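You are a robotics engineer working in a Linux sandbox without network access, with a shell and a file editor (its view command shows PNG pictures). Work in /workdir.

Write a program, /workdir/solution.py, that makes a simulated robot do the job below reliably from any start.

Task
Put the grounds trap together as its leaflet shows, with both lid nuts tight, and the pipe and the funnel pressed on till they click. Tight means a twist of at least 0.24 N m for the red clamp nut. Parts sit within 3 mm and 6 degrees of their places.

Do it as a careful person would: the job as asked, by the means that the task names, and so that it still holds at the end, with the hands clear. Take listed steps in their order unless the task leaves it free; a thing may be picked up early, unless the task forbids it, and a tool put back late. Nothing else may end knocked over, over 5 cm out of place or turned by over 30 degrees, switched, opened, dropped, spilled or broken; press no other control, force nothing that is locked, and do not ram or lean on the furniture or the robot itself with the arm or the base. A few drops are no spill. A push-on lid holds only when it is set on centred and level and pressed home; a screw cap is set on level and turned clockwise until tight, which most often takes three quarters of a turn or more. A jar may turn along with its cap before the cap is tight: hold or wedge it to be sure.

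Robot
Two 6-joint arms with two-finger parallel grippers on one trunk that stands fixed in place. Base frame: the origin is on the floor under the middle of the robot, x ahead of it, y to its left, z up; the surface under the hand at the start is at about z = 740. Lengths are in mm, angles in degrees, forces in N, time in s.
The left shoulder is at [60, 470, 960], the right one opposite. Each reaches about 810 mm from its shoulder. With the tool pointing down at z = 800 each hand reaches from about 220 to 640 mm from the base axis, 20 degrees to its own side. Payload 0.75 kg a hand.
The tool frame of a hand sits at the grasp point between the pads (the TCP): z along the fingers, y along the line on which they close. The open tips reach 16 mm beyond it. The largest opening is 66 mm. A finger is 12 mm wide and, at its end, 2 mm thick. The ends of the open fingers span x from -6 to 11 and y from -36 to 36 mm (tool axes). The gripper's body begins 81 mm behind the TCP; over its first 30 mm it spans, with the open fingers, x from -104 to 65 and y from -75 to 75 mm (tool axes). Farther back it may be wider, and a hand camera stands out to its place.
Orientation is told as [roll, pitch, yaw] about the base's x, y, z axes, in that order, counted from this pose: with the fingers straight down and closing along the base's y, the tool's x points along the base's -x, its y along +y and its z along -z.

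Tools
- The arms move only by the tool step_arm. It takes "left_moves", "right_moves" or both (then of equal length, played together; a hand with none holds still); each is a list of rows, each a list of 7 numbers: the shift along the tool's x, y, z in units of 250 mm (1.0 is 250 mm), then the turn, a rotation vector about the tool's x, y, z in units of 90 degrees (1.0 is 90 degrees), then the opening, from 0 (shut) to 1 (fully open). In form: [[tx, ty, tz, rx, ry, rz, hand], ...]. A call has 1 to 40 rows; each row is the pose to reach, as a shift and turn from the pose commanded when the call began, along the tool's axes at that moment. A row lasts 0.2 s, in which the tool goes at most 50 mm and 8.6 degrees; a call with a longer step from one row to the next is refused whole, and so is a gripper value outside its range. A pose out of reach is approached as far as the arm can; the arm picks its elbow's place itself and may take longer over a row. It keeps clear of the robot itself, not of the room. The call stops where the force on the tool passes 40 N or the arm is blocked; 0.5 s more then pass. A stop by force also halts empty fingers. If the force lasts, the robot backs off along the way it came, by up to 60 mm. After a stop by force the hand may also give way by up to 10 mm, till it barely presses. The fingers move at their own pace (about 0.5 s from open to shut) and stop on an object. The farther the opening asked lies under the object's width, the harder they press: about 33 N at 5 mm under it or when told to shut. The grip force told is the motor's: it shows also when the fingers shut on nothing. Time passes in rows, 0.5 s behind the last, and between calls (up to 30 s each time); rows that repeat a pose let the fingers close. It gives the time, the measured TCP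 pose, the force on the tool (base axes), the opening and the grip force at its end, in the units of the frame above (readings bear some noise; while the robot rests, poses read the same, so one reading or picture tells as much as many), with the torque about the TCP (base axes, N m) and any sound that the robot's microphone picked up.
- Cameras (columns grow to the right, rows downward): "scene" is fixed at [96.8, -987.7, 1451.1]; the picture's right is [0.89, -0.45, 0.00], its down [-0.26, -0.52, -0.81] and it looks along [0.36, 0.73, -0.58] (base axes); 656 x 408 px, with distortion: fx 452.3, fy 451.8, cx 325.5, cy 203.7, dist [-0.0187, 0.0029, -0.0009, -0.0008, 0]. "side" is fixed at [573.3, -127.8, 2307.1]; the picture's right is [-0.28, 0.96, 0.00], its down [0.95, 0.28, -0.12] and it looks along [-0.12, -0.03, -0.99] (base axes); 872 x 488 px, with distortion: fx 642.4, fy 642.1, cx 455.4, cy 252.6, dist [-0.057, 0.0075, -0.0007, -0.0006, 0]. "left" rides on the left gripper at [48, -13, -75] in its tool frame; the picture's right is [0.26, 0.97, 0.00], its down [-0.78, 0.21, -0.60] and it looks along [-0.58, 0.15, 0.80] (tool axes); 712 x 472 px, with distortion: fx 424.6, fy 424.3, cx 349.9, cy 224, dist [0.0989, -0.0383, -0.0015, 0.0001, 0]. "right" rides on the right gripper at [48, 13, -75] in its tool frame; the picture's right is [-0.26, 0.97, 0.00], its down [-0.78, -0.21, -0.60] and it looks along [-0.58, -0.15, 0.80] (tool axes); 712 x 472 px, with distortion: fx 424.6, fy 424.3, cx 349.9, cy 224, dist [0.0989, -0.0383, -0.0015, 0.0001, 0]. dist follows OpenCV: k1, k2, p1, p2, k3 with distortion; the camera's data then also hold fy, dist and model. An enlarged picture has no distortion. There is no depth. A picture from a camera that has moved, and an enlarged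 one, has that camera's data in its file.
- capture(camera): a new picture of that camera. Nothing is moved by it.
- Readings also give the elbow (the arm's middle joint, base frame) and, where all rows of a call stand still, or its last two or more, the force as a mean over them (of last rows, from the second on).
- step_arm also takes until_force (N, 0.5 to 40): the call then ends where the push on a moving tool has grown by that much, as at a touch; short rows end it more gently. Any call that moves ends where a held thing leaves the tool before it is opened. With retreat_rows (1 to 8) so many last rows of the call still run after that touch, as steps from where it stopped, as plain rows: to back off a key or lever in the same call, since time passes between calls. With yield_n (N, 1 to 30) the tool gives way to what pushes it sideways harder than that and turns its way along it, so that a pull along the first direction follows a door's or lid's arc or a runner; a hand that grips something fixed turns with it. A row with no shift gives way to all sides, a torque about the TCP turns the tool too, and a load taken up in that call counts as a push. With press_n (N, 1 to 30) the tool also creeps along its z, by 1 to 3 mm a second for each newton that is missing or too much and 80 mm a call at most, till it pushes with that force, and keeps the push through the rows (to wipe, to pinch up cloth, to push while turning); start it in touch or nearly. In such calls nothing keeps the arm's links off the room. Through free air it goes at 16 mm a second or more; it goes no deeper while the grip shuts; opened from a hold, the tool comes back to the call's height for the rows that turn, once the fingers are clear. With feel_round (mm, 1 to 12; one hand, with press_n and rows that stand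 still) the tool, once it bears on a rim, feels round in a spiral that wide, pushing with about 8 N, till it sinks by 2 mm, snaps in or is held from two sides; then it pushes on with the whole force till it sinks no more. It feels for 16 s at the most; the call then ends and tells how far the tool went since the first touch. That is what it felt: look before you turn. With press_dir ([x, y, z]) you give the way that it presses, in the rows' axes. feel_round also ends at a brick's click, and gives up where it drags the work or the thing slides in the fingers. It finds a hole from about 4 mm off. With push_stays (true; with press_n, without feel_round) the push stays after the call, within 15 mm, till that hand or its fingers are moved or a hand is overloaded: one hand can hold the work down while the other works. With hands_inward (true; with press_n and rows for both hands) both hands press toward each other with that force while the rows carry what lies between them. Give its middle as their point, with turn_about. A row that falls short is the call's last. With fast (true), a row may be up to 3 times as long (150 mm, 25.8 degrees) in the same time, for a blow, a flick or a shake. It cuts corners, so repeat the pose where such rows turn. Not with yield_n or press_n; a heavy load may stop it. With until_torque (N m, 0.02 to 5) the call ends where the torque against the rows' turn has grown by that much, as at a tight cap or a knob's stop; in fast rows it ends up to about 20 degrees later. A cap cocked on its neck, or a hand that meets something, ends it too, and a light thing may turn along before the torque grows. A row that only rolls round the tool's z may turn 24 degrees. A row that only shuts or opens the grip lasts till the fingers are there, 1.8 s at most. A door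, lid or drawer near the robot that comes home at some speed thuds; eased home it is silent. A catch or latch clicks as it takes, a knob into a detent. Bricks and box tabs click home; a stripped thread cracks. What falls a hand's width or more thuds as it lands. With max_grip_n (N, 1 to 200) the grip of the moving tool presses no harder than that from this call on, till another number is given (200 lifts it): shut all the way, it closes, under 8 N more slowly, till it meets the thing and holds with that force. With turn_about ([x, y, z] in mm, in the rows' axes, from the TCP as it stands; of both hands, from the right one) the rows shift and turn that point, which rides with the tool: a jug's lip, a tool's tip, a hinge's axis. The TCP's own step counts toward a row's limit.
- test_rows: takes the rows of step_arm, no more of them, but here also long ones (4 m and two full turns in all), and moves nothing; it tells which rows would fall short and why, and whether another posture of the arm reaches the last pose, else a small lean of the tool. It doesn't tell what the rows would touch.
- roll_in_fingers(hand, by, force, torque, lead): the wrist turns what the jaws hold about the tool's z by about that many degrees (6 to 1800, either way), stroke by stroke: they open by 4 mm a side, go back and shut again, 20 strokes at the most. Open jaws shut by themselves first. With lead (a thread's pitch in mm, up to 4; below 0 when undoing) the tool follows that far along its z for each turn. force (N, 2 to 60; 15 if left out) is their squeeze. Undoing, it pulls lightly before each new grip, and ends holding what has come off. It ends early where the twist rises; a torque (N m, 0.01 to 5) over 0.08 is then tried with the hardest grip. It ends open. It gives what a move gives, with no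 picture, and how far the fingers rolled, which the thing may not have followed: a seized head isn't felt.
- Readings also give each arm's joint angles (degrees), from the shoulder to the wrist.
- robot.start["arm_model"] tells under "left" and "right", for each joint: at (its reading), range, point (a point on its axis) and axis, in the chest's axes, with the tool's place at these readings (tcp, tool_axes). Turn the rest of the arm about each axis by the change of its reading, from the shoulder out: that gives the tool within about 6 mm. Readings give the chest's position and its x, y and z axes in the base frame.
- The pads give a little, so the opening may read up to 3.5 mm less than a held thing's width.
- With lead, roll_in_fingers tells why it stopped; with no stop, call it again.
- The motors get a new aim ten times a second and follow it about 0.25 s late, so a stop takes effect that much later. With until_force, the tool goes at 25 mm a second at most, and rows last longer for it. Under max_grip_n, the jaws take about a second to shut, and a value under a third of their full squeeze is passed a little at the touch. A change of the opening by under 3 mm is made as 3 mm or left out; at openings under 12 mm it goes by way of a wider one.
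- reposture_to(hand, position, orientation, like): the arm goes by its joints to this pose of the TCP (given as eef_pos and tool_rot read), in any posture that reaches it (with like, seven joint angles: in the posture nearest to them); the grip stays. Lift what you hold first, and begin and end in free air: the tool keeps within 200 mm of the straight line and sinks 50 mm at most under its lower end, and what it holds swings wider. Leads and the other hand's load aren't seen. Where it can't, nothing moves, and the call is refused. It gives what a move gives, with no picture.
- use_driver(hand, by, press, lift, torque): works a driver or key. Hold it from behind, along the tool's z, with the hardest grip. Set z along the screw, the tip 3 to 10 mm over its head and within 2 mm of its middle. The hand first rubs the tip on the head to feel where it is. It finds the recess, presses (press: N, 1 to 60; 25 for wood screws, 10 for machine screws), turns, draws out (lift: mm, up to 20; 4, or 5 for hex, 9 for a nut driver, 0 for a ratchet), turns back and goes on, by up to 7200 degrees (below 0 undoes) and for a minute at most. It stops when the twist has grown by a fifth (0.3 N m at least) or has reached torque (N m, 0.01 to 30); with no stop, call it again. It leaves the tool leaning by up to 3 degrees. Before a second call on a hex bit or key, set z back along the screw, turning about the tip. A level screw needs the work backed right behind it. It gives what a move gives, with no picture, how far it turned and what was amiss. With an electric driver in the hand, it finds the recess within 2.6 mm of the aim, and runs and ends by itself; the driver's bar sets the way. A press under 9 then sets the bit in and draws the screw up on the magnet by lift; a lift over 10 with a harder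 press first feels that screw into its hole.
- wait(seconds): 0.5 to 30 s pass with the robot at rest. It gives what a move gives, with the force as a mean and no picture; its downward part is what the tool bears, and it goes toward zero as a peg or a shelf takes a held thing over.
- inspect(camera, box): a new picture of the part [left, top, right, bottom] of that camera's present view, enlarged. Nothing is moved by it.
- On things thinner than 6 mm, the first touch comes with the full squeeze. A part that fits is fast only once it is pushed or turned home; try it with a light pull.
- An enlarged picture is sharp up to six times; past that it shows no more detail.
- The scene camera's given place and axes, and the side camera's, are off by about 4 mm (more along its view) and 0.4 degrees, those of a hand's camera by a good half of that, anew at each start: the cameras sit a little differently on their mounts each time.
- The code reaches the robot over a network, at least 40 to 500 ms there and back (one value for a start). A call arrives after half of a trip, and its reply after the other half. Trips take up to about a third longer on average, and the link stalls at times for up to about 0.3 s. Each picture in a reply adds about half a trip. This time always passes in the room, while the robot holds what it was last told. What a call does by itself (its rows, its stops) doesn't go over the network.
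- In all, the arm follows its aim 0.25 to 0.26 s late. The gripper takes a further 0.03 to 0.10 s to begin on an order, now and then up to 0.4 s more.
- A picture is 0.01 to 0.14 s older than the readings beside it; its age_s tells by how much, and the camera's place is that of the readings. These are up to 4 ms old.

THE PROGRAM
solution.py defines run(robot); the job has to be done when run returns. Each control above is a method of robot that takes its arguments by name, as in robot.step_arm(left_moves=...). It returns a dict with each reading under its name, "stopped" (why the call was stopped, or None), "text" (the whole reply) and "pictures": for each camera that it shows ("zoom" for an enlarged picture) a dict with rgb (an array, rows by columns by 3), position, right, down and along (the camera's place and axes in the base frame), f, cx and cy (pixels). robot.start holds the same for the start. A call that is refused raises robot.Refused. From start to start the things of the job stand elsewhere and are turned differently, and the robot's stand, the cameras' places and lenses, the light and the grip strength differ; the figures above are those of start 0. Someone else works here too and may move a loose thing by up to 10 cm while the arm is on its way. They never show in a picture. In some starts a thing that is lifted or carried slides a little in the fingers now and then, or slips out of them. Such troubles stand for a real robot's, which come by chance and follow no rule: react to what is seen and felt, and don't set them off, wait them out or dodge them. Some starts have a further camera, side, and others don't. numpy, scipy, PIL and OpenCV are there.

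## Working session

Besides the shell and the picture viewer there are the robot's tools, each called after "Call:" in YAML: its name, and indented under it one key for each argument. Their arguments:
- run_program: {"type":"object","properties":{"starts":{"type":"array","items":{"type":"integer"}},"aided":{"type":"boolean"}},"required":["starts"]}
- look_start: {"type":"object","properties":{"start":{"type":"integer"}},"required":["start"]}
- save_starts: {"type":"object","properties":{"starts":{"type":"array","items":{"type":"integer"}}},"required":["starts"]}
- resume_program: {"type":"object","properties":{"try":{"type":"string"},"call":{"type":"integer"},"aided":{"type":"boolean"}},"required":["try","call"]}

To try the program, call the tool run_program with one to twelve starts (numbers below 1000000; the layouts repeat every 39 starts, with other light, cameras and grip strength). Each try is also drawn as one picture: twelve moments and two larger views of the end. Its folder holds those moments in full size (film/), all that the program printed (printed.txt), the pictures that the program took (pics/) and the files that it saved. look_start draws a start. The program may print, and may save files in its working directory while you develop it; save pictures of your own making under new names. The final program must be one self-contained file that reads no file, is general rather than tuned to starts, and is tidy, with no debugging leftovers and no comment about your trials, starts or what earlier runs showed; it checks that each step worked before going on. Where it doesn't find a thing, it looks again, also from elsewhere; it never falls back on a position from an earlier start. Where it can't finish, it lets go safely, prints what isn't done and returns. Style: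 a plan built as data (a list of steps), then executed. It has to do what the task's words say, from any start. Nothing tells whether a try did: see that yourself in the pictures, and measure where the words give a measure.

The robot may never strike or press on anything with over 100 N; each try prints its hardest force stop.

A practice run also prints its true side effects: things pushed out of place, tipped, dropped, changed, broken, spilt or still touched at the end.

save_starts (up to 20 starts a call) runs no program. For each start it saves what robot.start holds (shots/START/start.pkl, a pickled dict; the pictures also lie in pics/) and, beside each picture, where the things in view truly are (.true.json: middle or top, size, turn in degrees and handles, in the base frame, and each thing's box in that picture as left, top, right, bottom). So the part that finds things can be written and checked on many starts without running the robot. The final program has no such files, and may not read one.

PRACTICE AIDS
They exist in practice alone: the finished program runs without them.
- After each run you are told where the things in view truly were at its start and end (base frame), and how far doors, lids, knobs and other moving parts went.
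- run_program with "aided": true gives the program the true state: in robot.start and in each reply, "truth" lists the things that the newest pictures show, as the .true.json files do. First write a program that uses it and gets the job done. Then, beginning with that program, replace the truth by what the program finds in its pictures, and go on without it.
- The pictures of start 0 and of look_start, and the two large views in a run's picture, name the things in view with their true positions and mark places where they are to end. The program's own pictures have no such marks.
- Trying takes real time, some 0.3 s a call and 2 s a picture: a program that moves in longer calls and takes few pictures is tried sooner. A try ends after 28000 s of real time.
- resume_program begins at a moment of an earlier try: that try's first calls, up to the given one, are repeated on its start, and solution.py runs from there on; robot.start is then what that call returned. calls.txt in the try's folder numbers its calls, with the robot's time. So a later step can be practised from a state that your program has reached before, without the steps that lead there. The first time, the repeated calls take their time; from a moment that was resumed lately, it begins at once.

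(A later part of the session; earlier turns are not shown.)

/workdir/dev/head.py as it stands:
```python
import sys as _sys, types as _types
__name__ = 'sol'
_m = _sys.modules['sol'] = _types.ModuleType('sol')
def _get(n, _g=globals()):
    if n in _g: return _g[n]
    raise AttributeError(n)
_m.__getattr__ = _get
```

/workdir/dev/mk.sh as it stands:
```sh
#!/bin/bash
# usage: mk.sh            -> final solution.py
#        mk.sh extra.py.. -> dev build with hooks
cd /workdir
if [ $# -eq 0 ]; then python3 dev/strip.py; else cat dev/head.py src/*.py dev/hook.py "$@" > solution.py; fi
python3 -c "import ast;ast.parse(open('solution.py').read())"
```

```bash
cd /workdir && diff -ru old/src_0150 src | head -400
```

```text
diff -ru old/src_0150/c_parts.py src/c_parts.py
--- old/src_0150/c_parts.py	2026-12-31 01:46:22.090974112 +0000
+++ src/c_parts.py	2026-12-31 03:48:57.275208001 +0000
@@ -126,6 +126,8 @@
     shape.ring(0, 0, 50, 27.9, 32, 1)
     shape.ring(0, 0, 50, 25.3, 28)
     shape.ring(0, 0, 0, 16.6, 20, 1)
+    shape.ring(0, 0, 1.2, 13.3, 20, -1)
+    shape.cone(0, 0, 1.2, 13.4, 20, 13.4)
     shape.cone(0, 0, 0, 16.6, 20, 16.6, 5, 1)
     shape.cone(0, 0, 20, 16.6, 45, 27.9, 6, 1)
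     shape.cone(0, 0, 45, 27.9, 50, 27.9, 2, 1)
diff -ru old/src_0150/g_arm.py src/g_arm.py
--- old/src_0150/g_arm.py	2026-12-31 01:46:22.090759500 +0000
+++ src/g_arm.py	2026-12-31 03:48:57.279075685 +0000
@@ -20,6 +20,10 @@
         self.part = part
 
 
+class Awry(Trouble):
+    """A part sits badly in the fingers, and has to be gripped anew."""
+
+
 TROUBLES = (Trouble, ValueError, IndexError)  # the last two: a reckoning came to nothing
 
 
@@ -324,9 +328,9 @@
         """Go by some first joint angles and straight on toward a pose, till something pushes back; tells if it did."""
         return bool(self.follow([*first, *self.path_to(goal, step, *first[-1:])], free=False, until_force=force))
 
-    def feel_round(self, force):
+    def feel_round(self, force, width):
         """Let the part in the hand seek a hole below it, and sink into that."""
-        self.stay(press_n=force, feel_round=4, press_dir=(-self.tool()[2, :3]).tolist())
+        self.stay(press_n=force, feel_round=width, press_dir=(-self.tool()[2, :3]).tolist())
 
     def push(self, limit, give):
         """Push straight down, harder and harder, till something snaps or the tool has sunk by give."""
diff -ru old/src_0150/h_cell.py src/h_cell.py
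--- old/src_0150/h_cell.py	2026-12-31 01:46:22.090943262 +0000
+++ src/h_cell.py	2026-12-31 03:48:57.276976628 +0000
@@ -24,6 +24,7 @@
     grips: tool poses in its own frame; width: its size between the fingers; turns: the turns that leave it the same.
     stands: the ways it can rest on the table; tint: how much redder and yellower than the table it is, if at all.
     drags: tool poses by which it can be dragged, though not lifted, and the opening for them.
+    slip: how far it may slide and tip in the fingers, in the tool's axes.
     """
 
     def __init__(self, beliefs, name, shape, seat=(0, 0, 0), top=0.0, grips=(), turns=1, width=0.0, tint=None):
@@ -35,6 +36,7 @@
         self.middle = np.array([0, 0, self.high[2] / 2])
         self.points = thinned(np.vstack([shape.marks[:, :3], self.middle]), 8 + norm(self.high) / 12)
         self.known, self.fitted, self.sure, self.rooms = False, False, 0.52, {}
+        self.slip = np.array([1.5, 0.1, 1.5, 0.2, 2.0, 0.2])
         self.way, self.taken_from, self.drags, self.drag_opening = self.seats[0], None, [], 24
 
     def rest(self, T, doubt, turn=None):
@@ -96,7 +98,7 @@
 def kit(beliefs):
     leans, flip = (0, -10, 10, -20, 20, -30, 30), pose(Z * 70, rot(X * 180))
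     pipe_grips = grips_at(56, leans[:3]) + grips_at(42, (-45, 45)) + grips_at(44, (-65, 65, -85, 85), back=6)
-    nut_grips = grips_at(10, (0,), back=7.5) + grips_at(10, (-12, 12, -25, 25, -38, 38), back=9)
+    nut_grips = grips_at(10, (0,), back=7.5) + grips_at(10, (-12, 12, -25, 25, -38, 38, -48, 48), back=9)
     pipe = Part(beliefs, 'standpipe', pipe_shape(), (SPIGOT_X, 0, SPIGOT_FOOT), SPIGOT_TOP,
                 pipe_grips + [flip @ grip for grip in pipe_grips], 48, 39)
     pipe.seats.append(pipe.seats[0] @ flip)
@@ -109,15 +111,17 @@
                     for place, yaw in (((0, 75.5, 0), 0), ((50.5, 40, 0), 90), ((50.5, -40, 0), 90))
                     for grip in grips_at(73, (35, 50), (yaw, yaw + 180))]
     parts = [Part(beliefs, 'tank', tank_shape()), lid, basket]
+    parts[0].least = 24  # under the lid, a stud may be all that shows
     for name, tint in (('orange baffle', (0.19, 0.35)), ('white baffle', None)):
         parts.append(Part(beliefs, name, baffle_shape(tint is None), (SLOT_X[name], 0, FLOOR), RIM,
                           grips_at(109, (*leans, -40, 40), (90,)), 2, 12, tint))
         parts[-1].stands = [pose(Z * RACK_FLOOR)]
     parts.append(Part(beliefs, 'funnel', funnel_shape(), (INLET_X, 0, LID_TOP), LID_SEAT + INLET_TOP,
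                       grips_at(48, leans[:5]), 24, 56, (-0.17, -0.35)))
+    parts[-1].slip = np.array([2, 0.3, 3, 3, 3, 0.2])
     for name, x in (('first nut', -STUD_X), ('second nut', STUD_X)):
         parts.append(Part(beliefs, name, nut_shape(), (x, 0, LID_TOP), STUD_TOP, nut_grips, 24, 33, (0.27, 0.16)))
-        parts[-1].sure = 0.42
+        parts[-1].sure, parts[-1].slip = 0.42, np.array([1.5, 0.2, 1.5, 1, 2, 0.2])
     return {part.name: part for part in parts + [pipe]}
 
 
@@ -140,9 +144,10 @@
         for arm, other in itertools.permutations(self.arms.values()):
             arm.other = other
         self.parts = kit(self.beliefs)
-        self.tank, self.lid, self.bench, self.hemmed = self.parts['tank'], self.parts['lid'], None, []
-        self.leaflet, self.fixtures = Part(self.beliefs, 'leaflet', leaflet_shape()), {'platform': Ghost(platform_shape(), pose())}
-        self.dice, self.whim = np.random.default_rng(0), 0
+        self.tank, self.lid, self.hemmed = self.parts['tank'], self.parts['lid'], []
+        self.leaflet = Part(self.beliefs, 'leaflet', leaflet_shape())
+        self.forget_bench()
+        self.dice, self.whim, self.surveyed = np.random.default_rng(0), 0, False
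         self.cameras, self.lenses = {}, {}
         for name, picture in robot.start['pictures'].items():
             self.lenses[name] = Lens(picture, np.eye(4))
@@ -170,6 +175,9 @@
         """The tank with its lid on, at some pose."""
         return [Ghost(part.shape, T @ part.seats[0]) for part in (self.tank, self.lid)]
 
+    def forget_bench(self):
+        self.bench, self.fixtures = None, {'platform': Ghost(platform_shape(), pose())}
+
     def set_bench(self, T):
         """Place the bench, the rack that is screwed to it and, until the leaflet is seen, the room behind the parts."""
         self.bench, self.fixtures['rack'] = T, fixture(T, (-62, 62), (-25, 81), (0, 32))
diff -ru old/src_0150/i_find.py src/i_find.py
--- old/src_0150/i_find.py	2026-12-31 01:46:22.090856265 +0000
+++ src/i_find.py	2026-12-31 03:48:57.277761468 +0000
@@ -73,15 +73,20 @@
     for _, T in sorted(found, key=lambda entry: -entry[0])[:150]:
         fresh = all(norm(apply(T, part.middle) - apply(other, part.middle)) > 12 or abs(T[:3, 2] @ other[:3, 2]) < 0.8
                     for other in poses)
-        if len(poses) < count and fresh and may_lie(cell, part, T) and looks_plain(view, part, T):
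+        if len(poses) < count and fresh and may_lie(cell, part, T) and (part.tint or colour_fits(view, part, T)):
             poses.append(T)
     return poses
 
 
-def looks_plain(view, part, T):
-    """Whether a part without a tint shows no colour at T."""
-    colours = view.sample(view.tones, view.project(apply(T, 0.6 * part.points + 0.4 * part.middle)))[:, 1:]
-    return part.tint is not None or np.median(np.linalg.norm(colours, axis=1)) < 0.11
+def colour_fits(view, part, T):
+    """Whether the orange baffle shows its tint at T, and a part without a tint none."""
+    pixels = view.project(apply(T, 0.6 * part.points + 0.4 * part.middle))
+    colours = view.sample(view.tones, pixels[view.shows(pixels)])[:, 1:]
+    if not len(colours):
+        return False
+    if part.name == 'orange baffle':
+        return np.median(colours @ part.tint) > norm(part.tint) ** 2 / 2
+    return part.tint is not None or np.median(np.linalg.norm(colours, axis=1)) < (0.11 if part.round else 0.18)
 
 
 def try_poses(cell, view, part, poses, doubt):
@@ -93,7 +98,8 @@
         match = beliefs.lock(view, part, cell.screens())
         seen = Trace(view, part, cell.screens()).seen
         dbg('  try', part.name, T[:2, 3], '%.0f' % yaw_of(T), 'match %.2f seen %.0f' % (match, seen))
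-        if match > part.sure and seen > 4 * norm(part.high[:2]) and may_lie(cell, part, part.T):
+        borne_out = match > part.sure and seen > 4 * norm(part.high[:2])
+        if borne_out and may_lie(cell, part, part.T) and colour_fits(view, part, part.T):
             results.append(((match - part.sure + 0.02) * seen, beliefs.save()))
         beliefs.restore(start)
     results.sort(key=lambda entry: -entry[0])
@@ -135,7 +141,8 @@
                 if options and (cell.bench is None or cell.on_bench(target, -60)):
                     cell.park(arm.other)
                     arm.asked = OPEN
-                    cell.travel(arm, min(options, key=lambda q: norm((q - arm.parked) * (1, 1, 1, 1, 1, 0.3))))
+                    efforts = np.linalg.norm((options - arm.parked) * (1, 1, 1, 1, 1, 0.3), axis=1)
+                    cell.travel(arm, options[np.argmin(efforts + 10 * cell.whim * cell.dice.random(len(options)))])
                     yield arm.name
                     break
         for arm in cell.arms.values():
diff -ru old/src_0150/m_steps.py src/m_steps.py
--- old/src_0150/m_steps.py	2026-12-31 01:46:22.091016396 +0000
+++ src/m_steps.py	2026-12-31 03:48:57.278982794 +0000
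@@ -4,8 +4,8 @@
 # The steps of the job
 # ----------------------------------------------------------------------------------------------
 
-SLIP = np.array([1.5, 0.1, 1.5, 0.2, 2.0, 0.2])  # how far a part may have slid in the fingers
 SNUG, TIGHT = 0.15, 0.35  # twists on a nut, N m
+LEVEL = np.cos(np.radians(7))
 
 
 def find_tank(cell):
@@ -43,7 +43,10 @@
 
 
 def find_parts(cell):
-    search(cell, [part for part in cell.parts.values() if not part.known])
+    """Each try begins afresh: a search that failed may have taken one part for another."""
+    cell.forget_bench()
+    search(cell, [part for part in cell.parts.values() if part is not cell.tank])
+    cell.surveyed = True
 
 
 def find_leaflet(cell):
@@ -71,7 +74,7 @@
     poses = np.array([cell.seat(part, way) for way in ways]) @ inv(part.value)
     costs = tool_costs(cell, arm, part.opening, poses, part.entry + 15, cell.solids())
     if np.isinf(costs.min()):
-        raise Trouble(f'the {part.name} cannot be fitted in this grip')
+        raise Awry(f'the {part.name} cannot be fitted in this grip')
     if 'nut' in part.name:
         costs += np.abs(arm.joints_for(poses)[0][:, 5] + ROLL_RANGE - 25)
     part.way = ways[costs.argmin()]
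@@ -98,21 +101,22 @@
 
 
 def line_up(cell, arm, at, anew):
-    """Bring the part in a hand just over its seat, watched by both hands' cameras."""
-    part, seated = arm.held, arm.joints_for(at(0))[0]
-    sweep = [seated + np.eye(6)[5] * roll for roll in (range(0, 360, 60) if 'nut' in part.name else [0])]
+    """Bring the part in a hand just over its seat, watched by both hands' cameras; a nut first leaves its stud in view."""
+    part, seated, nut = arm.held, arm.joints_for(at(0))[0], 'nut' in arm.held.name
+    sweep = [seated + np.eye(6)[5] * roll for roll in (range(0, 360, 60) if nut else [0])]
     watch = partial(cell.watch, arm.other, [part, bases(cell)[-1]], sweep)
-    arm.move(at(part.entry + 8), step=12)
+    arm.move(at(part.entry + (30 if nut else 8)), step=12)
     watch(anew)
-    cell.beliefs.loosen(part, SLIP * (1 + anew))
-    cell.beliefs.loosen(cell.tank, NUDGE * (1 + anew))
+    cell.beliefs.loosen(part, part.slip * (1 + anew))
+    for base in bases(cell):
+        cell.beliefs.loosen(base, NUDGE * (1 + anew))
     looks = 0
     for _ in range(6):
         part.refresh()
         before, found = at(part.entry), look_at_seat(cell, part, 20)
         seen = part in found and (part.round or arm.other.name in found[part])
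         if not seen:
-            cell.beliefs.loosen(part, 2.5 * SLIP)
+            cell.beliefs.loosen(part, 2.5 * part.slip)
         if not seen or len(found) == 1:
             watch(True)
             continue
@@ -155,37 +159,42 @@
     height, slack = lower(arm, at), 6 if part.round else 3.5
     dbg('lowered', part.name, np.r_[gap(at(0), arm.tool())], 'F', arm.force, tru(cell, part))
     if height > slack and part.entry < 30:
-        arm.feel_round(10)
+        arm.feel_round(10, 4)
         dbg('felt', part.name, np.r_[gap(at(0), arm.tool())], 'F', arm.force, txt(arm), tru(cell, part))
     return height_over(arm, at) < slack
 
 
 def on_stud(cell, part):
-    """Whether the nut in a hand is seen to be over the end of its stud; None if it isn't seen."""
-    cell.beliefs.loosen(part, SLIP)
+    """Whether the nut in a hand is seen to be level and over the end of its stud; None if it isn't seen."""
+    cell.beliefs.loosen(part, part.slip)
     if part not in look_at_seat(cell, part, 20):
         return None
     off = gap(cell.seat(part, part.way), part.T)[0]
-    dbg('nut seen', off)
-    return bool(off[2] < part.entry - 2.3 and norm(off[:2]) < 3)
+    dbg('nut seen', off, 'tilt %.1f' % np.degrees(np.arccos(min(part.T[2, 2], 1))))
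+    return bool(off[2] < part.entry - 2.3 and norm(off[:2]) < 3 and part.T[2, 2] > LEVEL)
 
 
 def catches(cell, arm, at):
     """Set the nut in a hand on its stud and give it a first turn; tells whether it has caught the thread."""
     part = arm.held
+    if -part.value[2, 2] < LEVEL:
+        raise Awry(f'the {part.name} has tipped in the fingers')
     lower(arm, at)
     dbg('lowered', part.name, np.r_[gap(at(0), arm.tool())], 'F', arm.force, tru(cell, part))
-    if not on_stud(cell, part):
-        arm.feel_round(10)
+    on = on_stud(cell, part)
+    if not on and cell.whim:
+        arm.feel_round(10, 3)
         dbg('felt', part.name, np.r_[gap(at(0), arm.tool())], 'F', arm.force, txt(arm), tru(cell, part))
         arm.resync()
-        if on_stud(cell, part) is False:
-            return False
+        on = on_stud(cell, part)
+    if on is False:
+        return False
     start, jammed = arm.q[5], arm.roll(ROLL_RANGE, press_n=4, until_torque=SNUG)
     dbg('first turn', '%.0f %.0f' % (start, arm.q[5]), arm.tool()[:3, 3] - at(0)[:3, 3], 'F', arm.force, arm.torque.round(2).tolist(), txt(arm), tru(cell, part))
-    if jammed:
+    caught = not jammed and on_stud(cell, part) is not False and height_over(arm, at) < part.entry - 3.7
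+    if not caught:
         arm.roll(max(start - 20, -ROLL_RANGE))
-    return not jammed
+    return caught
 
 
 def seat_part(cell, part, goes_in):
@@ -390,11 +399,13 @@
     cell.beliefs.loosen(cell.tank, 3 * NUDGE)
     if isinstance(trouble, Missing):
         find_again(cell, trouble.part)
-    if cell.bench is not None:
+    if isinstance(trouble, Awry):
+        put_back(cell)
+    if cell.surveyed:
         if tries in (4, 7):
             put_back(cell)
             search(cell, loose_parts(cell))
-        find_parts(cell)
+        search(cell, [part for part in cell.parts.values() if not part.known])
         if np.isinf(job_costs(cell, cell.tank.T[None])[0]) or (tries > 1 and hemmed_parts(cell)):
             put_back(cell)
             bring_tank(cell)
```

```bash
cd /workdir && dev/mk.sh /dev/null && cat dev/fake.py && (timeout 400 python3 dev/fake.py 3 | tail -5)
```

```text
# kinematic fake: planning only.  fake.py 0 1 2 ... (v = verbose)
import sys,traceback,os
exec(open('/workdir/dev/lib.py').read())
VERB='v' in sys.argv
LOG=[]
def dbg(*a):
    LOG.append(a)
    if VERB: print('   ',*a)
class R: pass
def world(s):
    r=R(); r.start=pickle.load(open(f'/workdir/shots/{s}/start.pkl','rb')); cell=Cell(r); th=things(s)
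    for k,n in dict(tank='tank',white='white baffle',orange='orange baffle',basket='basket',lid='lid',pipe='standpipe',nut0='first nut',nut1='second nut',funnel='funnel').items():
        p,t=cell.parts[n],th[k]; x,y,z=t['centre']
        if k=='pipe' and t['tilt']>45: p.rest(flat(x,y,TABLE+19.5,t['yaw']+90)@pose(-35*X,rot(Y*90)),1,1)
        else: p.rest(flat(x,y,TABLE,t['yaw'])@p.stands[0],1,1)
    o,w=cell.parts['orange baffle'],cell.parts['white baffle']; ac=o.centre()-w.centre()
    cell.set_bench(flat(*w.T[:2,3],TABLE,np.degrees(np.arctan2(-ac[0],ac[1]))))
    LT=pickle.load(open('/workdir/dev/leaflets.pkl','rb'))[s]; cell.leaflet.rest(LT,1,1); cell.prior=cell.fixtures['leaflet']; cell.fixtures['leaflet']=Ghost(cell.leaflet.shape,LT@pose(-30*Y))
    for a in cell.arms.values(): a.q=a.parked.astype(float).copy(); a.in_step=True; a.friction.terms*=0
    seed=int(os.environ.get('SEED',0))
    if seed:
        g=np.random.default_rng(seed*100+s)
        for a in cell.arms.values():
            a.errors.value=a.errors.value.copy(); a.errors.value[:6]=g.normal(0,[.9,.45,.6,2.2,1.8,2]); a.errors.value[6:12]=g.normal(0,[0,.25,.2,.1,.1,0])
        for p in cell.known():
            if 'baffle' not in p.name: p.rest(shifted(p.T,np.r_[g.normal(0,2.5,2),0]),1,1)
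        if seed>=10:
            cell.known(); p=cell.parts[g.choice(['lid','basket','standpipe','first nut','second nut','funnel'])]
            for _ in range(200):
                a=g.uniform(0,6.3); T=shifted(turned(p.T,Z*g.uniform(-20,20)),g.uniform(40,100)*np.array([np.cos(a),np.sin(a),0]))
                pts=apply(T,p.points)
                if cell.on_bench(pts,5).all() and cell.clearance(pts,cell.solids(p),table=False)>8 and min(norm((T[:3,3]-a.links.shoulder)[:2]) for a in cell.arms.values())<650:
                    p.rest(T,1,1); N['moved']=p.name; break
    return cell
N=dict(rows=0,calls=0,pics=0,take=0,slide=0,worst=99,where='')
def follow(self,path,free=True,forces=None,**o):
    N['calls']+=1+len(path)//40; N['rows']+=len(path)+3*free
    if free:
        c=min(CELL.arm_clearance(self,q) for q in path[::2])
        if c<N['worst']: N['worst']=c; N['where']=traceback.extract_stack()[-3].name
    self.q=np.array(path[-1]); return None
def grip(self,op):
    N['calls']+=1; self.asked=self.opening=float(op)
    if op==0:
        t=self.tool()[:3,3]; p=min(CELL.known(),key=lambda p:min(norm((p.T@g)[:3,3]-t) for g in p.grips) if len(p.grips) else 20); self.opening=p.width-1
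def roll(self,angle,step=0,**o):
    self.q=self.q.copy(); self.q[5]=angle; self.opening=32; N['calls']+=1; N['rows']+=15
    for r in range(0,360,45):
        c=CELL.arm_clearance(self,self.q+np.eye(6)[5]*r)
        if c<N['worst']: N['worst']=c; N['where']='roll'
    return 'torque' if 'until_torque' in o and 'press_n' not in o else None
def call(self,*a,**k): self.reply={'stopped':'torque','time':0}
Arm.roll,Arm.call=roll,call
R.roll_in_fingers=None
def feel(self,goal,step,force):
    self.follow(self.path_to(goal,step),free=False); return False
def look(self,cams,parts,around=None):
    N['pics']+=len(cams); self.known(); return {p:list(cams) for p in parts}
Arm.follow,Arm.grip,Arm.feel,Cell.look=follow,grip,feel,look
Arm.resync=Arm.ease=lambda s:None
Arm.push=Arm.feel_round=lambda s,*a:True
def lower(arm,at):
    arm.follow(arm.path_to(at(0),5),free=False); return 0
_take,_slide=take,slide
def take(cell,part,onward):
    N['take']+=1; return _take(cell,part,onward)
def slide(*a):
    N['slide']+=1; return _slide(*a)
WAY=[]
_clear=clear_way
def clear_way(cell,way):
    WAY[:]=list(way); return _clear(cell,way)
def plot(cell,tag):
    im=np.full((640,1500,3),255,np.uint8); f=lambda p:np.rint(np.c_[(800-p[:,1]),(760-p[:,0])]).astype(np.int32)
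    for b in cell.fixtures.values(): cv2.polylines(im,[f(apply(b.T,corners_of(b.low,b.high)[[0,2,6,4]]))],True,(128,128,128),2)
    cv2.polylines(im,[f(apply(cell.bench,corners_of((*BENCH[0],0),(*BENCH[1],0))[[0,2,6,4]]))],True,(0,128,128),2)
    for p in cell.known():
        for u in f(apply(p.T,p.points)): cv2.circle(im,tuple(u),3,(0,0,200) if 'nut' in p.name else (200,0,0) if p.name=='funnel' else (0,0,0),-1)
    for T in WAY[::3]+WAY[-1:]: cv2.polylines(im,[f(apply(T,corners_of((-140,-85,0),(140,85,0))[[0,2,6,4]]))],True,(0,180,0),2)
    cv2.putText(im,tag,(10,50),0,1.8,(0,0,255),3); return cv2.resize(im,None,fx=.3,fy=.3,interpolation=cv2.INTER_AREA)
if _name=='__main__':
  ims=[]
  for s in [int(a) for a in sys.argv[1:] if a.isdigit()]:
    CELL=cell=world(s); N.update(rows=0,calls=0,pics=0,take=0,slide=0,worst=99); t0=time.process_time(); LOG.clear(); res='ok'; ims.append(plot(cell,str(s)))
    try:
        for row in PLAN[4:]:
            if VERB: print(row[0],'%.0fs'%(time.process_time()-t0))
            globals()[row[1].__name__](cell,*[cell.parts[row[2]]] if row[2] else [])
            if row[1].__name__=='bring_tank': ims.append(plot(cell,str(s))); tk=N['take']
    except Trouble as e:
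        res='FAIL %s: %s'%(row[0],e)
        if VERB: traceback.print_exc()
        if len(ims)%2: ims.append(plot(cell,str(s))); tk=-1
    print(s,res,'rows %d'%N['rows'],'calls %d pics %d takes %d (clear %d) slides %d arms %.0f %s cpu %.0f'%(N['calls'],N['pics'],N['take'],tk,N['slide'],N['worst'],N['where'],time.process_time()-t0),cell.tank.T[:2,3].round(),round(yaw_of(cell.tank.T)),N.get('moved',''),'maxcost %.0f'%max([float(l[-1].split()[1]) for l in LOG if l[0]=='grasp']+[0]),flush=True)
  cv2.imwrite(f'/workdir/v/plan{s}.png',ims[-1])
3 ok rows 2160 calls 202 pics 72 takes 12 (clear 4) slides 4 arms 30 come_to cpu 112 [331.  71.] -94  maxcost 22
```

```bash
cd /workdir && cat src/i_find.py
```

```text
# ----------------------------------------------------------------------------------------------
# Finding parts whose place isn't known
# ----------------------------------------------------------------------------------------------

class Levelled(View):
    """A view redrawn as a plan of the level at some height: what lies there keeps its shape anywhere."""

    CORNER, SIZE, GRID = np.array([140.0, -800.0]), (340, 780), 2.0

    def __init__(self, view, height):
        self.level = height
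        grid = np.stack(np.meshgrid(*map(np.arange, self.SIZE)), -1) * self.GRID + self.CORNER
        pixels = view.project(np.dstack([grid, np.full(grid.shape[:2], height)]))
        rgb = cv2.remap(cv2.GaussianBlur(view.rgb, (0, 0), 0.6), pixels.astype(np.float32), None, cv2.INTER_LINEAR)
        super().__init__({'rgb': rgb, 'f': 250, 'cx': 0, 'cy': 0}, lambda: (view.T, None))
        self.free, self.grain = view.shows(pixels).astype(np.uint8), view.grain

    def project(self, points):
        rays = points - self.eye()
        return ((self.eye() + rays * (self.level - self.eye()[2]) / rays[..., 2:])[..., :2] - self.CORNER) / self.GRID

    def shows(self, pixels):
        return np.ones(pixels.shape[:-1], bool)

    def patches(self, tint, least):
        """The middles of the patches of a colour that cover at least so many square mm."""
        seen = self.tones[self.free > 0]
        colour = self.tones[..., 1:] - np.median(seen[seen[:, 0] >= np.median(seen[:, 0])], axis=0)[1:]
        along = colour @ unit(np.array(tint))
        mask = (along > 0.45 * norm(tint)) & (along > 0.93 * np.linalg.norm(colour, axis=2)) & (self.free > 0)
        mask = cv2.morphologyEx(mask.astype(np.uint8), cv2.MORPH_CLOSE, np.ones((5, 5), np.uint8))
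        _, _, stats, middles = cv2.connectedComponentsWithStats(mask)
        return middles[1:][stats[1:, cv2.CC_STAT_AREA] * self.GRID ** 2 > least] * self.GRID + self.CORNER

    def squares(self, size):
        """The middles of the squares of a grid that the view reaches into."""
        places = np.argwhere(self.free)[::20, ::-1] * self.GRID + self.CORNER
        return np.unique(np.rint(places / size), axis=0) * size


def may_lie(cell, part, T):
    """Whether a part can rest at T: on the bench or the lid, and off the other parts."""
    points = apply(T, 0.8 * part.points + 0.2 * part.middle)
    points[:, 2] = part.corners(T)[:, 2].min() + 2
    others = [other for other in cell.known() if other.name not in (part.name, 'standpipe') and other.holder is not part]
    others += [body for name, body in cell.fixtures.items() if name != ('rack' if 'baffle' in part.name else part.name)]
    if points[0, 2] > TABLE + RIM:
        borne = cell.clearance(points.mean(0, keepdims=True) - 5 * Z, [cell.lid]) < 0
    else:
        borne = cell.bench is None or cell.on_bench(points, -45).all()
    return borne and cell.clearance(points, others, table=False) > 0


def sightings(cell, view, part, floor, count=4):
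    """Poses on a level floor in which the edges of a part agree best with a view."""
    radius = norm(part.high[:2])
    plan = Levelled(view, floor + (np.median(part.points[:, 2]) if radius > 50 else 20))
    if plan.free.sum() < 500:
        return []
    blur = 2 + int(radius > 50)
    places = plan.squares(150) if part.tint is None else plan.patches(part.tint, radius ** 2 / 3)
    span, found = int((80 if part.tint is None else 0.6 * radius) / blur / plan.GRID) + 1, []
    for place, laying in itertools.product(places, part.layings(min(700 / radius, 15))):
        T = shifted(laying, (*place, floor))
        trace = Trace(plan, Ghost(part.shape, T))
        some = slice(None, None, len(trace.points) // 120 + 1)
        score = plan.sweep(trace.pixels[some], trace.normals[some], trace.lengths[some], span, blur)
        v, u = np.unravel_index(score.argmax(), score.shape)
        found.append((score[v, u], shifted(T, np.array([u - span, v - span, 0]) * blur * plan.GRID)))
    poses = []
    for _, T in sorted(found, key=lambda entry: -entry[0])[:150]:
        fresh = all(norm(apply(T, part.middle) - apply(other, part.middle)) > 12 or abs(T[:3, 2] @ other[:3, 2]) < 0.8
                    for other in poses)
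        if len(poses) < count and fresh and may_lie(cell, part, T) and (part.tint or colour_fits(view, part, T)):
            poses.append(T)
    return poses


def colour_fits(view, part, T):
    """Whether the orange baffle shows its tint at T, and a part without a tint none."""
    pixels = view.project(apply(T, 0.6 * part.points + 0.4 * part.middle))
    colours = view.sample(view.tones, pixels[view.shows(pixels)])[:, 1:]
    if not len(colours):
        return False
    if part.name == 'orange baffle':
        return np.median(colours @ part.tint) > norm(part.tint) ** 2 / 2
    return part.tint is not None or np.median(np.linalg.norm(colours, axis=1)) < (0.11 if part.round else 0.18)


def try_poses(cell, view, part, poses, doubt):
    """Believe in that one of the poses which a view bears out best, if any does; gives its lead over the next."""
    beliefs, results = cell.beliefs, []
    start = beliefs.save()
    for T in poses:
        part.rest(T, doubt, 4)
        match = beliefs.lock(view, part, cell.screens())
        seen = Trace(view, part, cell.screens()).seen
        dbg('  try', part.name, T[:2, 3], '%.0f' % yaw_of(T), 'match %.2f seen %.0f' % (match, seen))
        borne_out = match > part.sure and seen > 4 * norm(part.high[:2])
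        if borne_out and may_lie(cell, part, part.T) and colour_fits(view, part, part.T):
            results.append(((match - part.sure + 0.02) * seen, beliefs.save()))
        beliefs.restore(start)
    results.sort(key=lambda entry: -entry[0])
    part.known = bool(results)
    if results:
        beliefs.restore(results[0][1])
    part.refresh()
    view.refresh()
    return results[0][0] - max([0] + [merit for merit, _ in results[1:]]) if results else 0


def spot(cell, camera, view, part, doubt):
    """Look for a part in a view, and make sure of it in an enlarged one; of a white part, from elsewhere."""
    floors = [TABLE] + [TABLE + LID_TOP] * (cell.lid.fitted and part.tint is not None)
    if not try_poses(cell, view, part, [T for floor in floors for T in sightings(cell, view, part, floor)], doubt):
        return
    half_turn = [part.T @ flat(0, 0, 0, 180)] if len(part.turns) == 1 else []
    if not half_turn:
        if part.tint is None:
            arm = min(cell.arms.values(), key=lambda arm: norm(arm.links.shoulder - part.centre()))
            cell.park(arm.other)
            cell.watch(arm, [part], anew=True)
            camera = arm.name
        view, = cell.views([camera], part.corners())
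    part.known = try_poses(cell, view, part, [part.T] + half_turn, doubt) > (12 if half_turn else 5 if part.tint else 25)


def stations(cell, near):
    """Cameras to search with, one after the other; hand cameras are brought over a part of the bench."""
    targets = [(480, -90), (480, 140), (420, 400), (420, -330), (270, 170), (270, -90), (290, 450), (600, 300), (330, -520)]
    targets = [np.array([x, y, TABLE]) for x, y in targets]
    if near is not None:
        targets = [near] + sorted(targets, key=lambda target: norm(target - near))
    for turn, elevations in enumerate(((75, 85), (50, 60))):
        for target in targets:
            for arm in sorted(cell.arms.values(), key=lambda arm: norm(arm.links.shoulder - target) * (1 - 2 * turn)):
                options = [] if arm.held else cell.vantages(arm, target, (400, 440), elevations)
                options = [q for q in options if arm.tool(q)[2, 3] > TABLE + 220]
                if options and (cell.bench is None or cell.on_bench(target, -60)):
                    cell.park(arm.other)
                    arm.asked = OPEN
                    efforts = np.linalg.norm((options - arm.parked) * (1, 1, 1, 1, 1, 0.3), axis=1)
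                    cell.travel(arm, options[np.argmin(efforts + 10 * cell.whim * cell.dice.random(len(options)))])
                    yield arm.name
                    break
        for arm in cell.arms.values():
            cell.park(arm)
        yield from cell.cameras


def find_rack(cell, camera):
    """The white baffle stands in the rack next to the orange one; the two give the bench's frame."""
    orange, white = cell.parts['orange baffle'], cell.parts['white baffle']
    beside = [flat(*apply(orange.T, X * side * RACK_PITCH)[:2], orange.T[2, 3], yaw_of(orange.T)) for side in (-1, 1)]
    view, = cell.views([camera], np.vstack([white.corners(T) for T in beside]))
    white.known = try_poses(cell, view, white, beside, 3) > 20
    if white.known:
        across = orange.T[:3, 0] * np.sign((orange.centre() - white.centre()) @ orange.T[:3, 0])
        cell.set_bench(flat(*white.T[:2, 3], TABLE, np.degrees(np.arctan2(-across[0], across[1]))))


def search(cell, parts, near=None, doubt=8):
    """Look from one place after the other till all the parts are found."""
    for part in parts:
        part.known = False
    for camera in stations(cell, near) if parts else ():
        view, = cell.views([camera])
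        for part in parts:
            if not part.known and part.name != 'white baffle':
                spot(cell, camera, view, part, doubt)
            elif not part.known and cell.parts['orange baffle'].known:
                find_rack(cell, camera)
        for part in parts:
            part.known = part.known and bool(may_lie(cell, part, part.T))
        if all(part.known for part in parts):
            break
    if not all(part.known for part in parts):
        raise Trouble('could not find the ' + ', the '.join(part.name for part in parts if not part.known))
```

```bash
cd /workdir && cat src/m_steps.py
```

```text
# ----------------------------------------------------------------------------------------------
# The steps of the job
# ----------------------------------------------------------------------------------------------

SNUG, TIGHT = 0.15, 0.35  # twists on a nut, N m
LEVEL = np.cos(np.radians(7))


def find_tank(cell):
    for arm in cell.arms.values():
        cell.park(arm)
    search(cell, [cell.tank], doubt=30)


def viewpoints(cell, arm, part, distances):
    options = cell.vantages(arm, part.centre(), distances, (45, 60, 75))
    return [q for q in options if abs(q[3]) < 60 and arm.tool(q)[2, 3] > TABLE + 200]


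def study(cell, arm, part, options):
    """View a part from three of the postures, which are to differ as much as they can."""
    cell.park(arm.other)
    visited, views = [arm.parked], 0
    while views < 3 and len(visited) <= min(len(options), 7):
        visited.append(max(options, key=lambda q: min(norm((q - at) * (2, 2, 2, 1, 1, 0.5)) for at in visited)))
        cell.travel(arm, visited[-1])
        views += part in cell.look([arm.name], [part])
    if views < min(len(options) // 2, 3):
        raise Missing(part)


def calibrate(cell):
    """Learn each arm's errors from views of the tank, and of the lid as well if the tank stands far off."""
    for arm in cell.arms.values():
        options = viewpoints(cell, arm, cell.tank, (300, 370))
        if len(options) < 7:
            search(cell, [cell.lid], doubt=30)
            study(cell, arm, cell.lid, viewpoints(cell, arm, cell.lid, (300, 370)))
            options += viewpoints(cell, arm, cell.tank, range(440, 730, 70))
        study(cell, arm, cell.tank, options)


def find_parts(cell):
    """Each try begins afresh: a search that failed may have taken one part for another."""
    cell.forget_bench()
    search(cell, [part for part in cell.parts.values() if part is not cell.tank])
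    cell.surveyed = True


def find_leaflet(cell):
    """The leaflet stands somewhere behind the parts and faces the robot; if it isn't seen, all that room is shunned."""
    leaflet, places = cell.leaflet, itertools.product((70, 130, 190), range(-580, -360, 70), [0], (-104, -90, -76))
    poses = [cell.bench @ flat(*place) for place in places]
    for y, arm in itertools.product((-490, -380, -600), reversed(cell.arms.values())):
        options = cell.vantages(arm, apply(cell.bench, (230, y, 130)), (560, 640), (45, 50))
        options = [q for q in options if (arm.tool(q) @ arm.mount)[:3, 2] @ cell.bench[:3, 0] > 0.4]
        if options:
            cell.park(arm.other)
            cell.travel(arm, min(options, key=lambda q: abs(q[3])))
            try_poses(cell, *cell.views([arm.name]), leaflet, poses, 25)
        if leaflet.known:
            break
    dbg('leaflet', leaflet.known, apply(leaflet.T, (0, 94, 0)), yaw_of(leaflet.T))
    unseen = fixture(cell.bench, (120, 400), (-780, -170), (0, 280))
    cell.fixtures['leaflet'] = Ghost(leaflet.shape, leaflet.T @ pose(-30 * Y)) if leaflet.known else unseen


def approach(cell, arm):
    """Carry the part in a hand over its seat; gives the tool's pose for any height of the part above it."""
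    part = arm.held
    ways = [seat @ turn for seat in part.seats for turn in part.turns]
    poses = np.array([cell.seat(part, way) for way in ways]) @ inv(part.value)
    costs = tool_costs(cell, arm, part.opening, poses, part.entry + 15, cell.solids())
    if np.isinf(costs.min()):
        raise Awry(f'the {part.name} cannot be fitted in this grip')
    if 'nut' in part.name:
        costs += np.abs(arm.joints_for(poses)[0][:, 5] + ROLL_RANGE - 25)
    part.way = ways[costs.argmin()]

    def at(height):
        return shifted(cell.seat(part, part.way), Z * height) @ inv(part.value)
    cell.travel(arm, arm.joints_for(at(max(part.entry, RIM - part.seats[0][2, 3]) + 22))[0])
    return at


def bases(cell):
    """The parts that tell where the seats are."""
    return [cell.tank] + [cell.lid] * cell.lid.fitted


def look_at_seat(cell, part, margin):
    """Look at a part and its seat with both hands' cameras; gives the parts that were found."""
    part.refresh()
    around = np.vstack([part.corners(), part.corners(cell.seat(part, part.way))])
    found = cell.look(cell.arms, bases(cell) + [part], np.vstack([around - margin, around + margin]))
    if not found.keys() & bases(cell):
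        cell.beliefs.loosen(cell.tank, 8 * NUDGE)
    return found


def line_up(cell, arm, at, anew):
    """Bring the part in a hand just over its seat, watched by both hands' cameras; a nut first leaves its stud in view."""
    part, seated, nut = arm.held, arm.joints_for(at(0))[0], 'nut' in arm.held.name
    sweep = [seated + np.eye(6)[5] * roll for roll in (range(0, 360, 60) if nut else [0])]
    watch = partial(cell.watch, arm.other, [part, bases(cell)[-1]], sweep)
    arm.move(at(part.entry + (30 if nut else 8)), step=12)
    watch(anew)
    cell.beliefs.loosen(part, part.slip * (1 + anew))
    for base in bases(cell):
        cell.beliefs.loosen(base, NUDGE * (1 + anew))
    looks = 0
    for _ in range(6):
        part.refresh()
        before, found = at(part.entry), look_at_seat(cell, part, 20)
        seen = part in found and (part.round or arm.other.name in found[part])
        if not seen:
            cell.beliefs.loosen(part, 2.5 * part.slip)
        if not seen or len(found) == 1:
            watch(True)
            continue
        looks, change = looks + 1, np.abs(apply(before - at(part.entry), part.feet())).max()
        shift, turn = gap(at(part.entry + 5), arm.tool())
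        dbg('lined up', 'change %.1f' % change, 'miss', shift, turn, 'doubt', cell.beliefs.doubt(part, bases(cell)[-1], part.T[:3, 3]).round(2).tolist())
        if norm(shift[:2]) > 2.5 or abs(shift[2]) > 2.5 or norm(turn) > 1:
            arm.move(at(part.entry + 5), step=5)
        if looks > 1 and change < 1:
            return
    if not found.keys() & bases(cell):
        raise Missing(cell.tank)
    raise Trouble(f'the {part.name} could not be seen over its seat')


def height_over(arm, at):
    return gap(at(0), arm.tool())[0][2]


def lower(arm, at):
    """Lower the part in a hand till it bears on something; gives its height above its seat."""
    part = arm.held
    entered = arm.aim(at(part.entry - 1), part.feet())
    first = list(arm.q + np.outer(np.arange(1, 7) / 4, entered - arm.q))
    dbg('aimed', np.r_[gap(at(part.entry - 1), arm.tool(entered))])
    for height, step in ((part.entry - 16, 1.5), (7, 5)) if part.entry > 30 else ():
        if arm.feel(at(height), step, 10, first) or height_over(arm, at) > height + 4:
            return height_over(arm, at)
        first = []
    if part.name == 'basket':
        arm.move(at(5))
        arm.aim(at(0), part.feet())
    arm.feel(at(-4), 1.3, 8, first)
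    return height_over(arm, at)


def settles(cell, arm, at):
    """Lower the part in a hand, feeling round if it bears on a rim; tells whether it has come to its seat."""
    part, arm.sounds = arm.held, ''
    height, slack = lower(arm, at), 6 if part.round else 3.5
    dbg('lowered', part.name, np.r_[gap(at(0), arm.tool())], 'F', arm.force, tru(cell, part))
    if height > slack and part.entry < 30:
        arm.feel_round(10, 4)
        dbg('felt', part.name, np.r_[gap(at(0), arm.tool())], 'F', arm.force, txt(arm), tru(cell, part))
    return height_over(arm, at) < slack


def on_stud(cell, part):
    """Whether the nut in a hand is seen to be level and over the end of its stud; None if it isn't seen."""
    cell.beliefs.loosen(part, part.slip)
    if part not in look_at_seat(cell, part, 20):
        return None
    off = gap(cell.seat(part, part.way), part.T)[0]
    dbg('nut seen', off, 'tilt %.1f' % np.degrees(np.arccos(min(part.T[2, 2], 1))))
    return bool(off[2] < part.entry - 2.3 and norm(off[:2]) < 3 and part.T[2, 2] > LEVEL)


def catches(cell, arm, at):
    """Set the nut in a hand on its stud and give it a first turn; tells whether it has caught the thread."""
    part = arm.held
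    if -part.value[2, 2] < LEVEL:
        raise Awry(f'the {part.name} has tipped in the fingers')
    lower(arm, at)
    dbg('lowered', part.name, np.r_[gap(at(0), arm.tool())], 'F', arm.force, tru(cell, part))
    on = on_stud(cell, part)
    if not on and cell.whim:
        arm.feel_round(10, 3)
        dbg('felt', part.name, np.r_[gap(at(0), arm.tool())], 'F', arm.force, txt(arm), tru(cell, part))
        arm.resync()
        on = on_stud(cell, part)
    if on is False:
        return False
    start, jammed = arm.q[5], arm.roll(ROLL_RANGE, press_n=4, until_torque=SNUG)
    dbg('first turn', '%.0f %.0f' % (start, arm.q[5]), arm.tool()[:3, 3] - at(0)[:3, 3], 'F', arm.force, arm.torque.round(2).tolist(), txt(arm), tru(cell, part))
    caught = not jammed and on_stud(cell, part) is not False and height_over(arm, at) < part.entry - 3.7
    if not caught:
        arm.roll(max(start - 20, -ROLL_RANGE))
    return caught


def seat_part(cell, part, goes_in):
    """Fetch a part and offer it to its seat till it goes in; gives the arm that still holds it."""
    arm = holder_of(cell, part) or fetch(cell, part)
    checkpoint(cell, 'holding ' + part.name)
    at = approach(cell, arm)
    for tries in range(5):
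        line_up(cell, arm, at, tries > 0)
        if goes_in(cell, arm, at):
            return arm
        arm.ease()
        arm.follow(arm.path_to(shifted(arm.tool(), Z * (part.entry + 18 - height_over(arm, at))), 5), free=False)
        arm.resync()
    raise Trouble(f'the {part.name} does not go into its place')


def expect_seated(cell, part, slack=1.0):
    """Believe a part to be in its seat, give or take the play that it has there."""
    play = 2.5 if part.name == 'basket' else 1
    lean = 1.5 if 'baffle' in part.name or part.name in ('standpipe', 'funnel') else 0.3
    seat = inv(cell.tank.locate()[0]) @ cell.seat(part, part.way)
    part.put(seat, slack * np.array([play, play, 0.6, lean, lean, play / 2]), cell.tank, part.middle)


def seen_in_seat(cell, arm, part):
    """Look for a part at its seat, if need be from elsewhere and with more leeway."""
    arm.grip(OPEN)
    for tries in range(4):
        expect_seated(cell, part, 1 if tries < 2 else 5)
        if tries:
            cell.watch((arm, arm.other)[tries % 2], [part], anew=True)
        found = look_at_seat(cell, part, 40)
        if part in found and len(found) > 1:
            return True
    return False


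def confirm(cell, arm, part):
    """Make sure by eye that a part sits in its place."""
    if not seen_in_seat(cell, arm, part):
        raise Missing(part, 'is not in its place')
    seat = cell.seat(part, part.way)
    off, turn = part.centre() - apply(seat, part.middle), gap(seat, part.T)[1]
    dbg('confirm', part.name, inv(seat)[:3, :3] @ off, turn, tru(cell, part))
    if norm(off[:2]) > (2.2 if part.name == 'basket' else 4) or off[2] > 2.2 or norm(turn[:2] if part.round else turn) > 4:
        raise Trouble(f'the {part.name} sits {norm(off):.1f} mm off its place')
    part.fitted = True


def set_in(cell, part):
    """Set a part into its place, where its own weight holds it."""
    arm = seat_part(cell, part, settles)
    release(arm)
    expect_seated(cell, part)
    draw_back(arm)
    confirm(cell, arm, part)


def press_with_tips(arm, part):
    """Set both fingertips into the mouth of a part and push it down."""
    draw_back(arm)
    part.refresh()
    goal = pose(part.centre() + Z * part.middle[2], arm.tool()[:3, :3]) @ pose((-8, 0, -15))
    arm.move(shifted(goal, Z * 16), tolerance=2.5)
    arm.grip(part.width - 20)
    arm.move(shifted(goal, Z * 5), tolerance=1)
    arm.feel(shifted(goal, -Z * 16), 1.5, 7)
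    dbg('tips', np.r_[gap(goal, arm.tool())], arm.force, arm.opening)
    snapped = arm.push(32, 12)
    dbg('pushed', snapped, np.r_[gap(goal, arm.tool())], arm.force, arm.opening)
    arm.grip(part.width - 24)
    return snapped


def press_on(cell, part):
    """Press a part onto its spigot till it snaps; the pipe is turned end for end if it doesn't."""
    arm = seat_part(cell, part, settles)
    snapped = arm.push(34, 10)
    dbg('pushed in grip', snapped, tru(cell, part))
    release(arm)
    expect_seated(cell, part)
    snapped = snapped or press_with_tips(arm, part)
    draw_back(arm)
    dbg('pressed', snapped, tru(cell, part))
    if not snapped:
        if part.name == 'standpipe':
            part.seats = [pose((SPIGOT_X, 0, SPIGOT_FOOT)) @ part.stands[int(part.way[2, 2] > 0)]]
        raise Trouble(f'the {part.name} did not click')
    part.fitted = True


def straddle(cell, arm, part, across=0.0):
    """Set the open fingers round a nut on its stud, so far across the pads, with the wrist rolled all the way back."""
    q = arm.joints_for(cell.seat(part, part.way) @ part.grips[0] @ pose(-2 * Z))[0]
    q[5], arm.asked = -ROLL_RANGE, part.opening
    goal = arm.tool(q) @ pose(-X * across)
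    if not arm.in_step:
        arm.grip(part.opening)
        arm.resync()
    if norm(gap(goal, arm.tool())[0]) > 20:
        cell.park(arm.other)
        cell.travel(arm, arm.joints_for(backed(goal, STANDOFF))[0])
        arm.move(backed(goal, 30), tolerance=2.5)
    arm.roll(-ROLL_RANGE, max_grip_n=200)
    shift, turn = gap(goal, arm.tool())
    if norm(shift * (1, 1, 0.7)) > 2.2 or norm(turn[:2]) > 1.5:
        arm.move(goal, step=8, tolerance=1.2)
    dbg('straddle', shift, turn, np.r_[gap(goal, arm.tool())])


def wind(cell, arm, part):
    """Run a nut down its stud in a light grip, then tighten it slowly in a firm one; tells whether it got tight."""
    snug = False
    for _ in range(14):
        straddle(cell, arm, part, 2 * snug)
        arm.asked = 0
        if snug:
            stopped = arm.roll(arm.q[5] + 45, 1.2, max_grip_n=200, until_torque=TIGHT)
        else:
            stopped = arm.roll(ROLL_RANGE, 9.5, max_grip_n=14, until_torque=SNUG)
        dbg('stroke', 't%.0f' % arm.reply['time'], '%.0f' % arm.q[5], arm.opening, 'F', arm.force, arm.torque.round(2).tolist(), txt(arm), tru(cell, part))
        if arm.opening < part.width - 7:
            raise Missing(part, 'is not on its stud')
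        twisted = 'torque' in str(stopped)
        if snug and twisted:
            return True
        snug = twisted
    return False


def screw_on(cell, part):
    if part.holder is cell.tank:
        arm = list(cell.arms.values())[seat_costs(cell, part).min(1).argmin()]
    else:
        pair_nuts(cell, cell.tank.T)
        arm = seat_part(cell, part, catches)
        release(arm)
        expect_seated(cell, part)
        checkpoint(cell, 'nut on stud')
    tight = wind(cell, arm, part)
    arm.grip(part.opening)
    draw_back(arm)
    if not tight:
        raise Trouble(f'the {part.name} does not come tight')
    confirm(cell, arm, part)


def withdraw(cell):
    for arm in cell.arms.values():
        cell.park(arm)


PLAN = [
    ('find the tank', find_tank, None),
    ('calibrate the arms', calibrate, None),
    ('find the parts', find_parts, None),
    ('find the leaflet', find_leaflet, None),
    ('bring the tank within reach', bring_tank, None),
    ('press the standpipe on', press_on, 'standpipe'),
    ('slide the white baffle in', set_in, 'white baffle'),
    ('slide the orange baffle in', set_in, 'orange baffle'),
    ('set the basket in', set_in, 'basket'),
    ('put the lid on', set_in, 'lid'),
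    ('tighten the first nut', screw_on, 'first nut'),
    ('tighten the second nut', screw_on, 'second nut'),
    ('press the funnel on', press_on, 'funnel'),
    ('take the hands away', withdraw, None),
]


def free_hands(cell):
    """Take the empty hands out of whatever they are in."""
    for arm in cell.arms.values():
        if not arm.held:
            if arm.asked == 0:
                arm.grip(arm.opening + 16)
            if cell.hand_clearance(arm, arm.tool(), OPEN, cell.solids()) < 10:
                draw_back(arm)
        arm.resync()


def put_back(cell):
    for arm in cell.arms.values():
        if arm.held:
            put_down(cell, arm, arm.held.taken_from)


def find_again(cell, part):
    """Find a part that has gone missing: in its seat if it was last over the tank, else on the bench."""
    tank, last, axis = cell.tank, part.centre(), part.T[:3, 2]
    arm = min(cell.arms.values(), key=lambda arm: norm(arm.tool()[:3, 3] - last))
    if part is tank or room_for_tank(tank.T[None], last[None]) > 0 or not seen_in_seat(cell, arm, part):
        search(cell, [part], np.r_[last[:2], TABLE], 30 if cell.bench is None else 8)
        if part.name == 'standpipe' and part.T[:3, 2] @ axis < -0.5:
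            part.rest(part.T @ part.stands[1], 2)


def recover(cell, trouble, tries):
    """Prepare for another try; if troubles go on, put down what is held and look the bench over."""
    free_hands(cell)
    cell.beliefs.loosen(cell.tank, 3 * NUDGE)
    if isinstance(trouble, Missing):
        find_again(cell, trouble.part)
    if isinstance(trouble, Awry):
        put_back(cell)
    if cell.surveyed:
        if tries in (4, 7):
            put_back(cell)
            search(cell, loose_parts(cell))
        search(cell, [part for part in cell.parts.values() if not part.known])
        if np.isinf(job_costs(cell, cell.tank.T[None])[0]) or (tries > 1 and hemmed_parts(cell)):
            put_back(cell)
            bring_tank(cell)


def carry_out(cell, step, part):
    """Do one step, trying again after troubles; tells whether it got done."""
    trouble = None
    for tries in range(10):
        cell.whim = 2.5 * min(tries, 5)
        try:
            if trouble:
                recover(cell, trouble, tries)
            step(cell, *[cell.parts[part]] if part else [])
            return True
        except TROUBLES as problem:
            trouble = problem
            print(problem)
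            dbg('TROUBLE', repr(problem), '' if isinstance(problem, Trouble) else _tb.format_exc())
    return False


def let_go(cell):
    """Put down what is held, and take the hands away, as far as that can be done."""
    for action in (free_hands, put_back, free_hands, withdraw):
        with contextlib.suppress(*TROUBLES):
            action(cell)


def run(robot):
    cell = Cell(robot)
    for index, (_, step, part) in enumerate(PLAN):
        if not carry_out(cell, step, part):
            let_go(cell)
            print('Not done:', '; '.join(title for title, _, _ in PLAN[index:]))
            return
    print('The grounds trap is put together.')
```

```bash
cd /workdir && dev/mk.sh /dev/null && cp -r src old/src_0400
```

```text
(no output)
```

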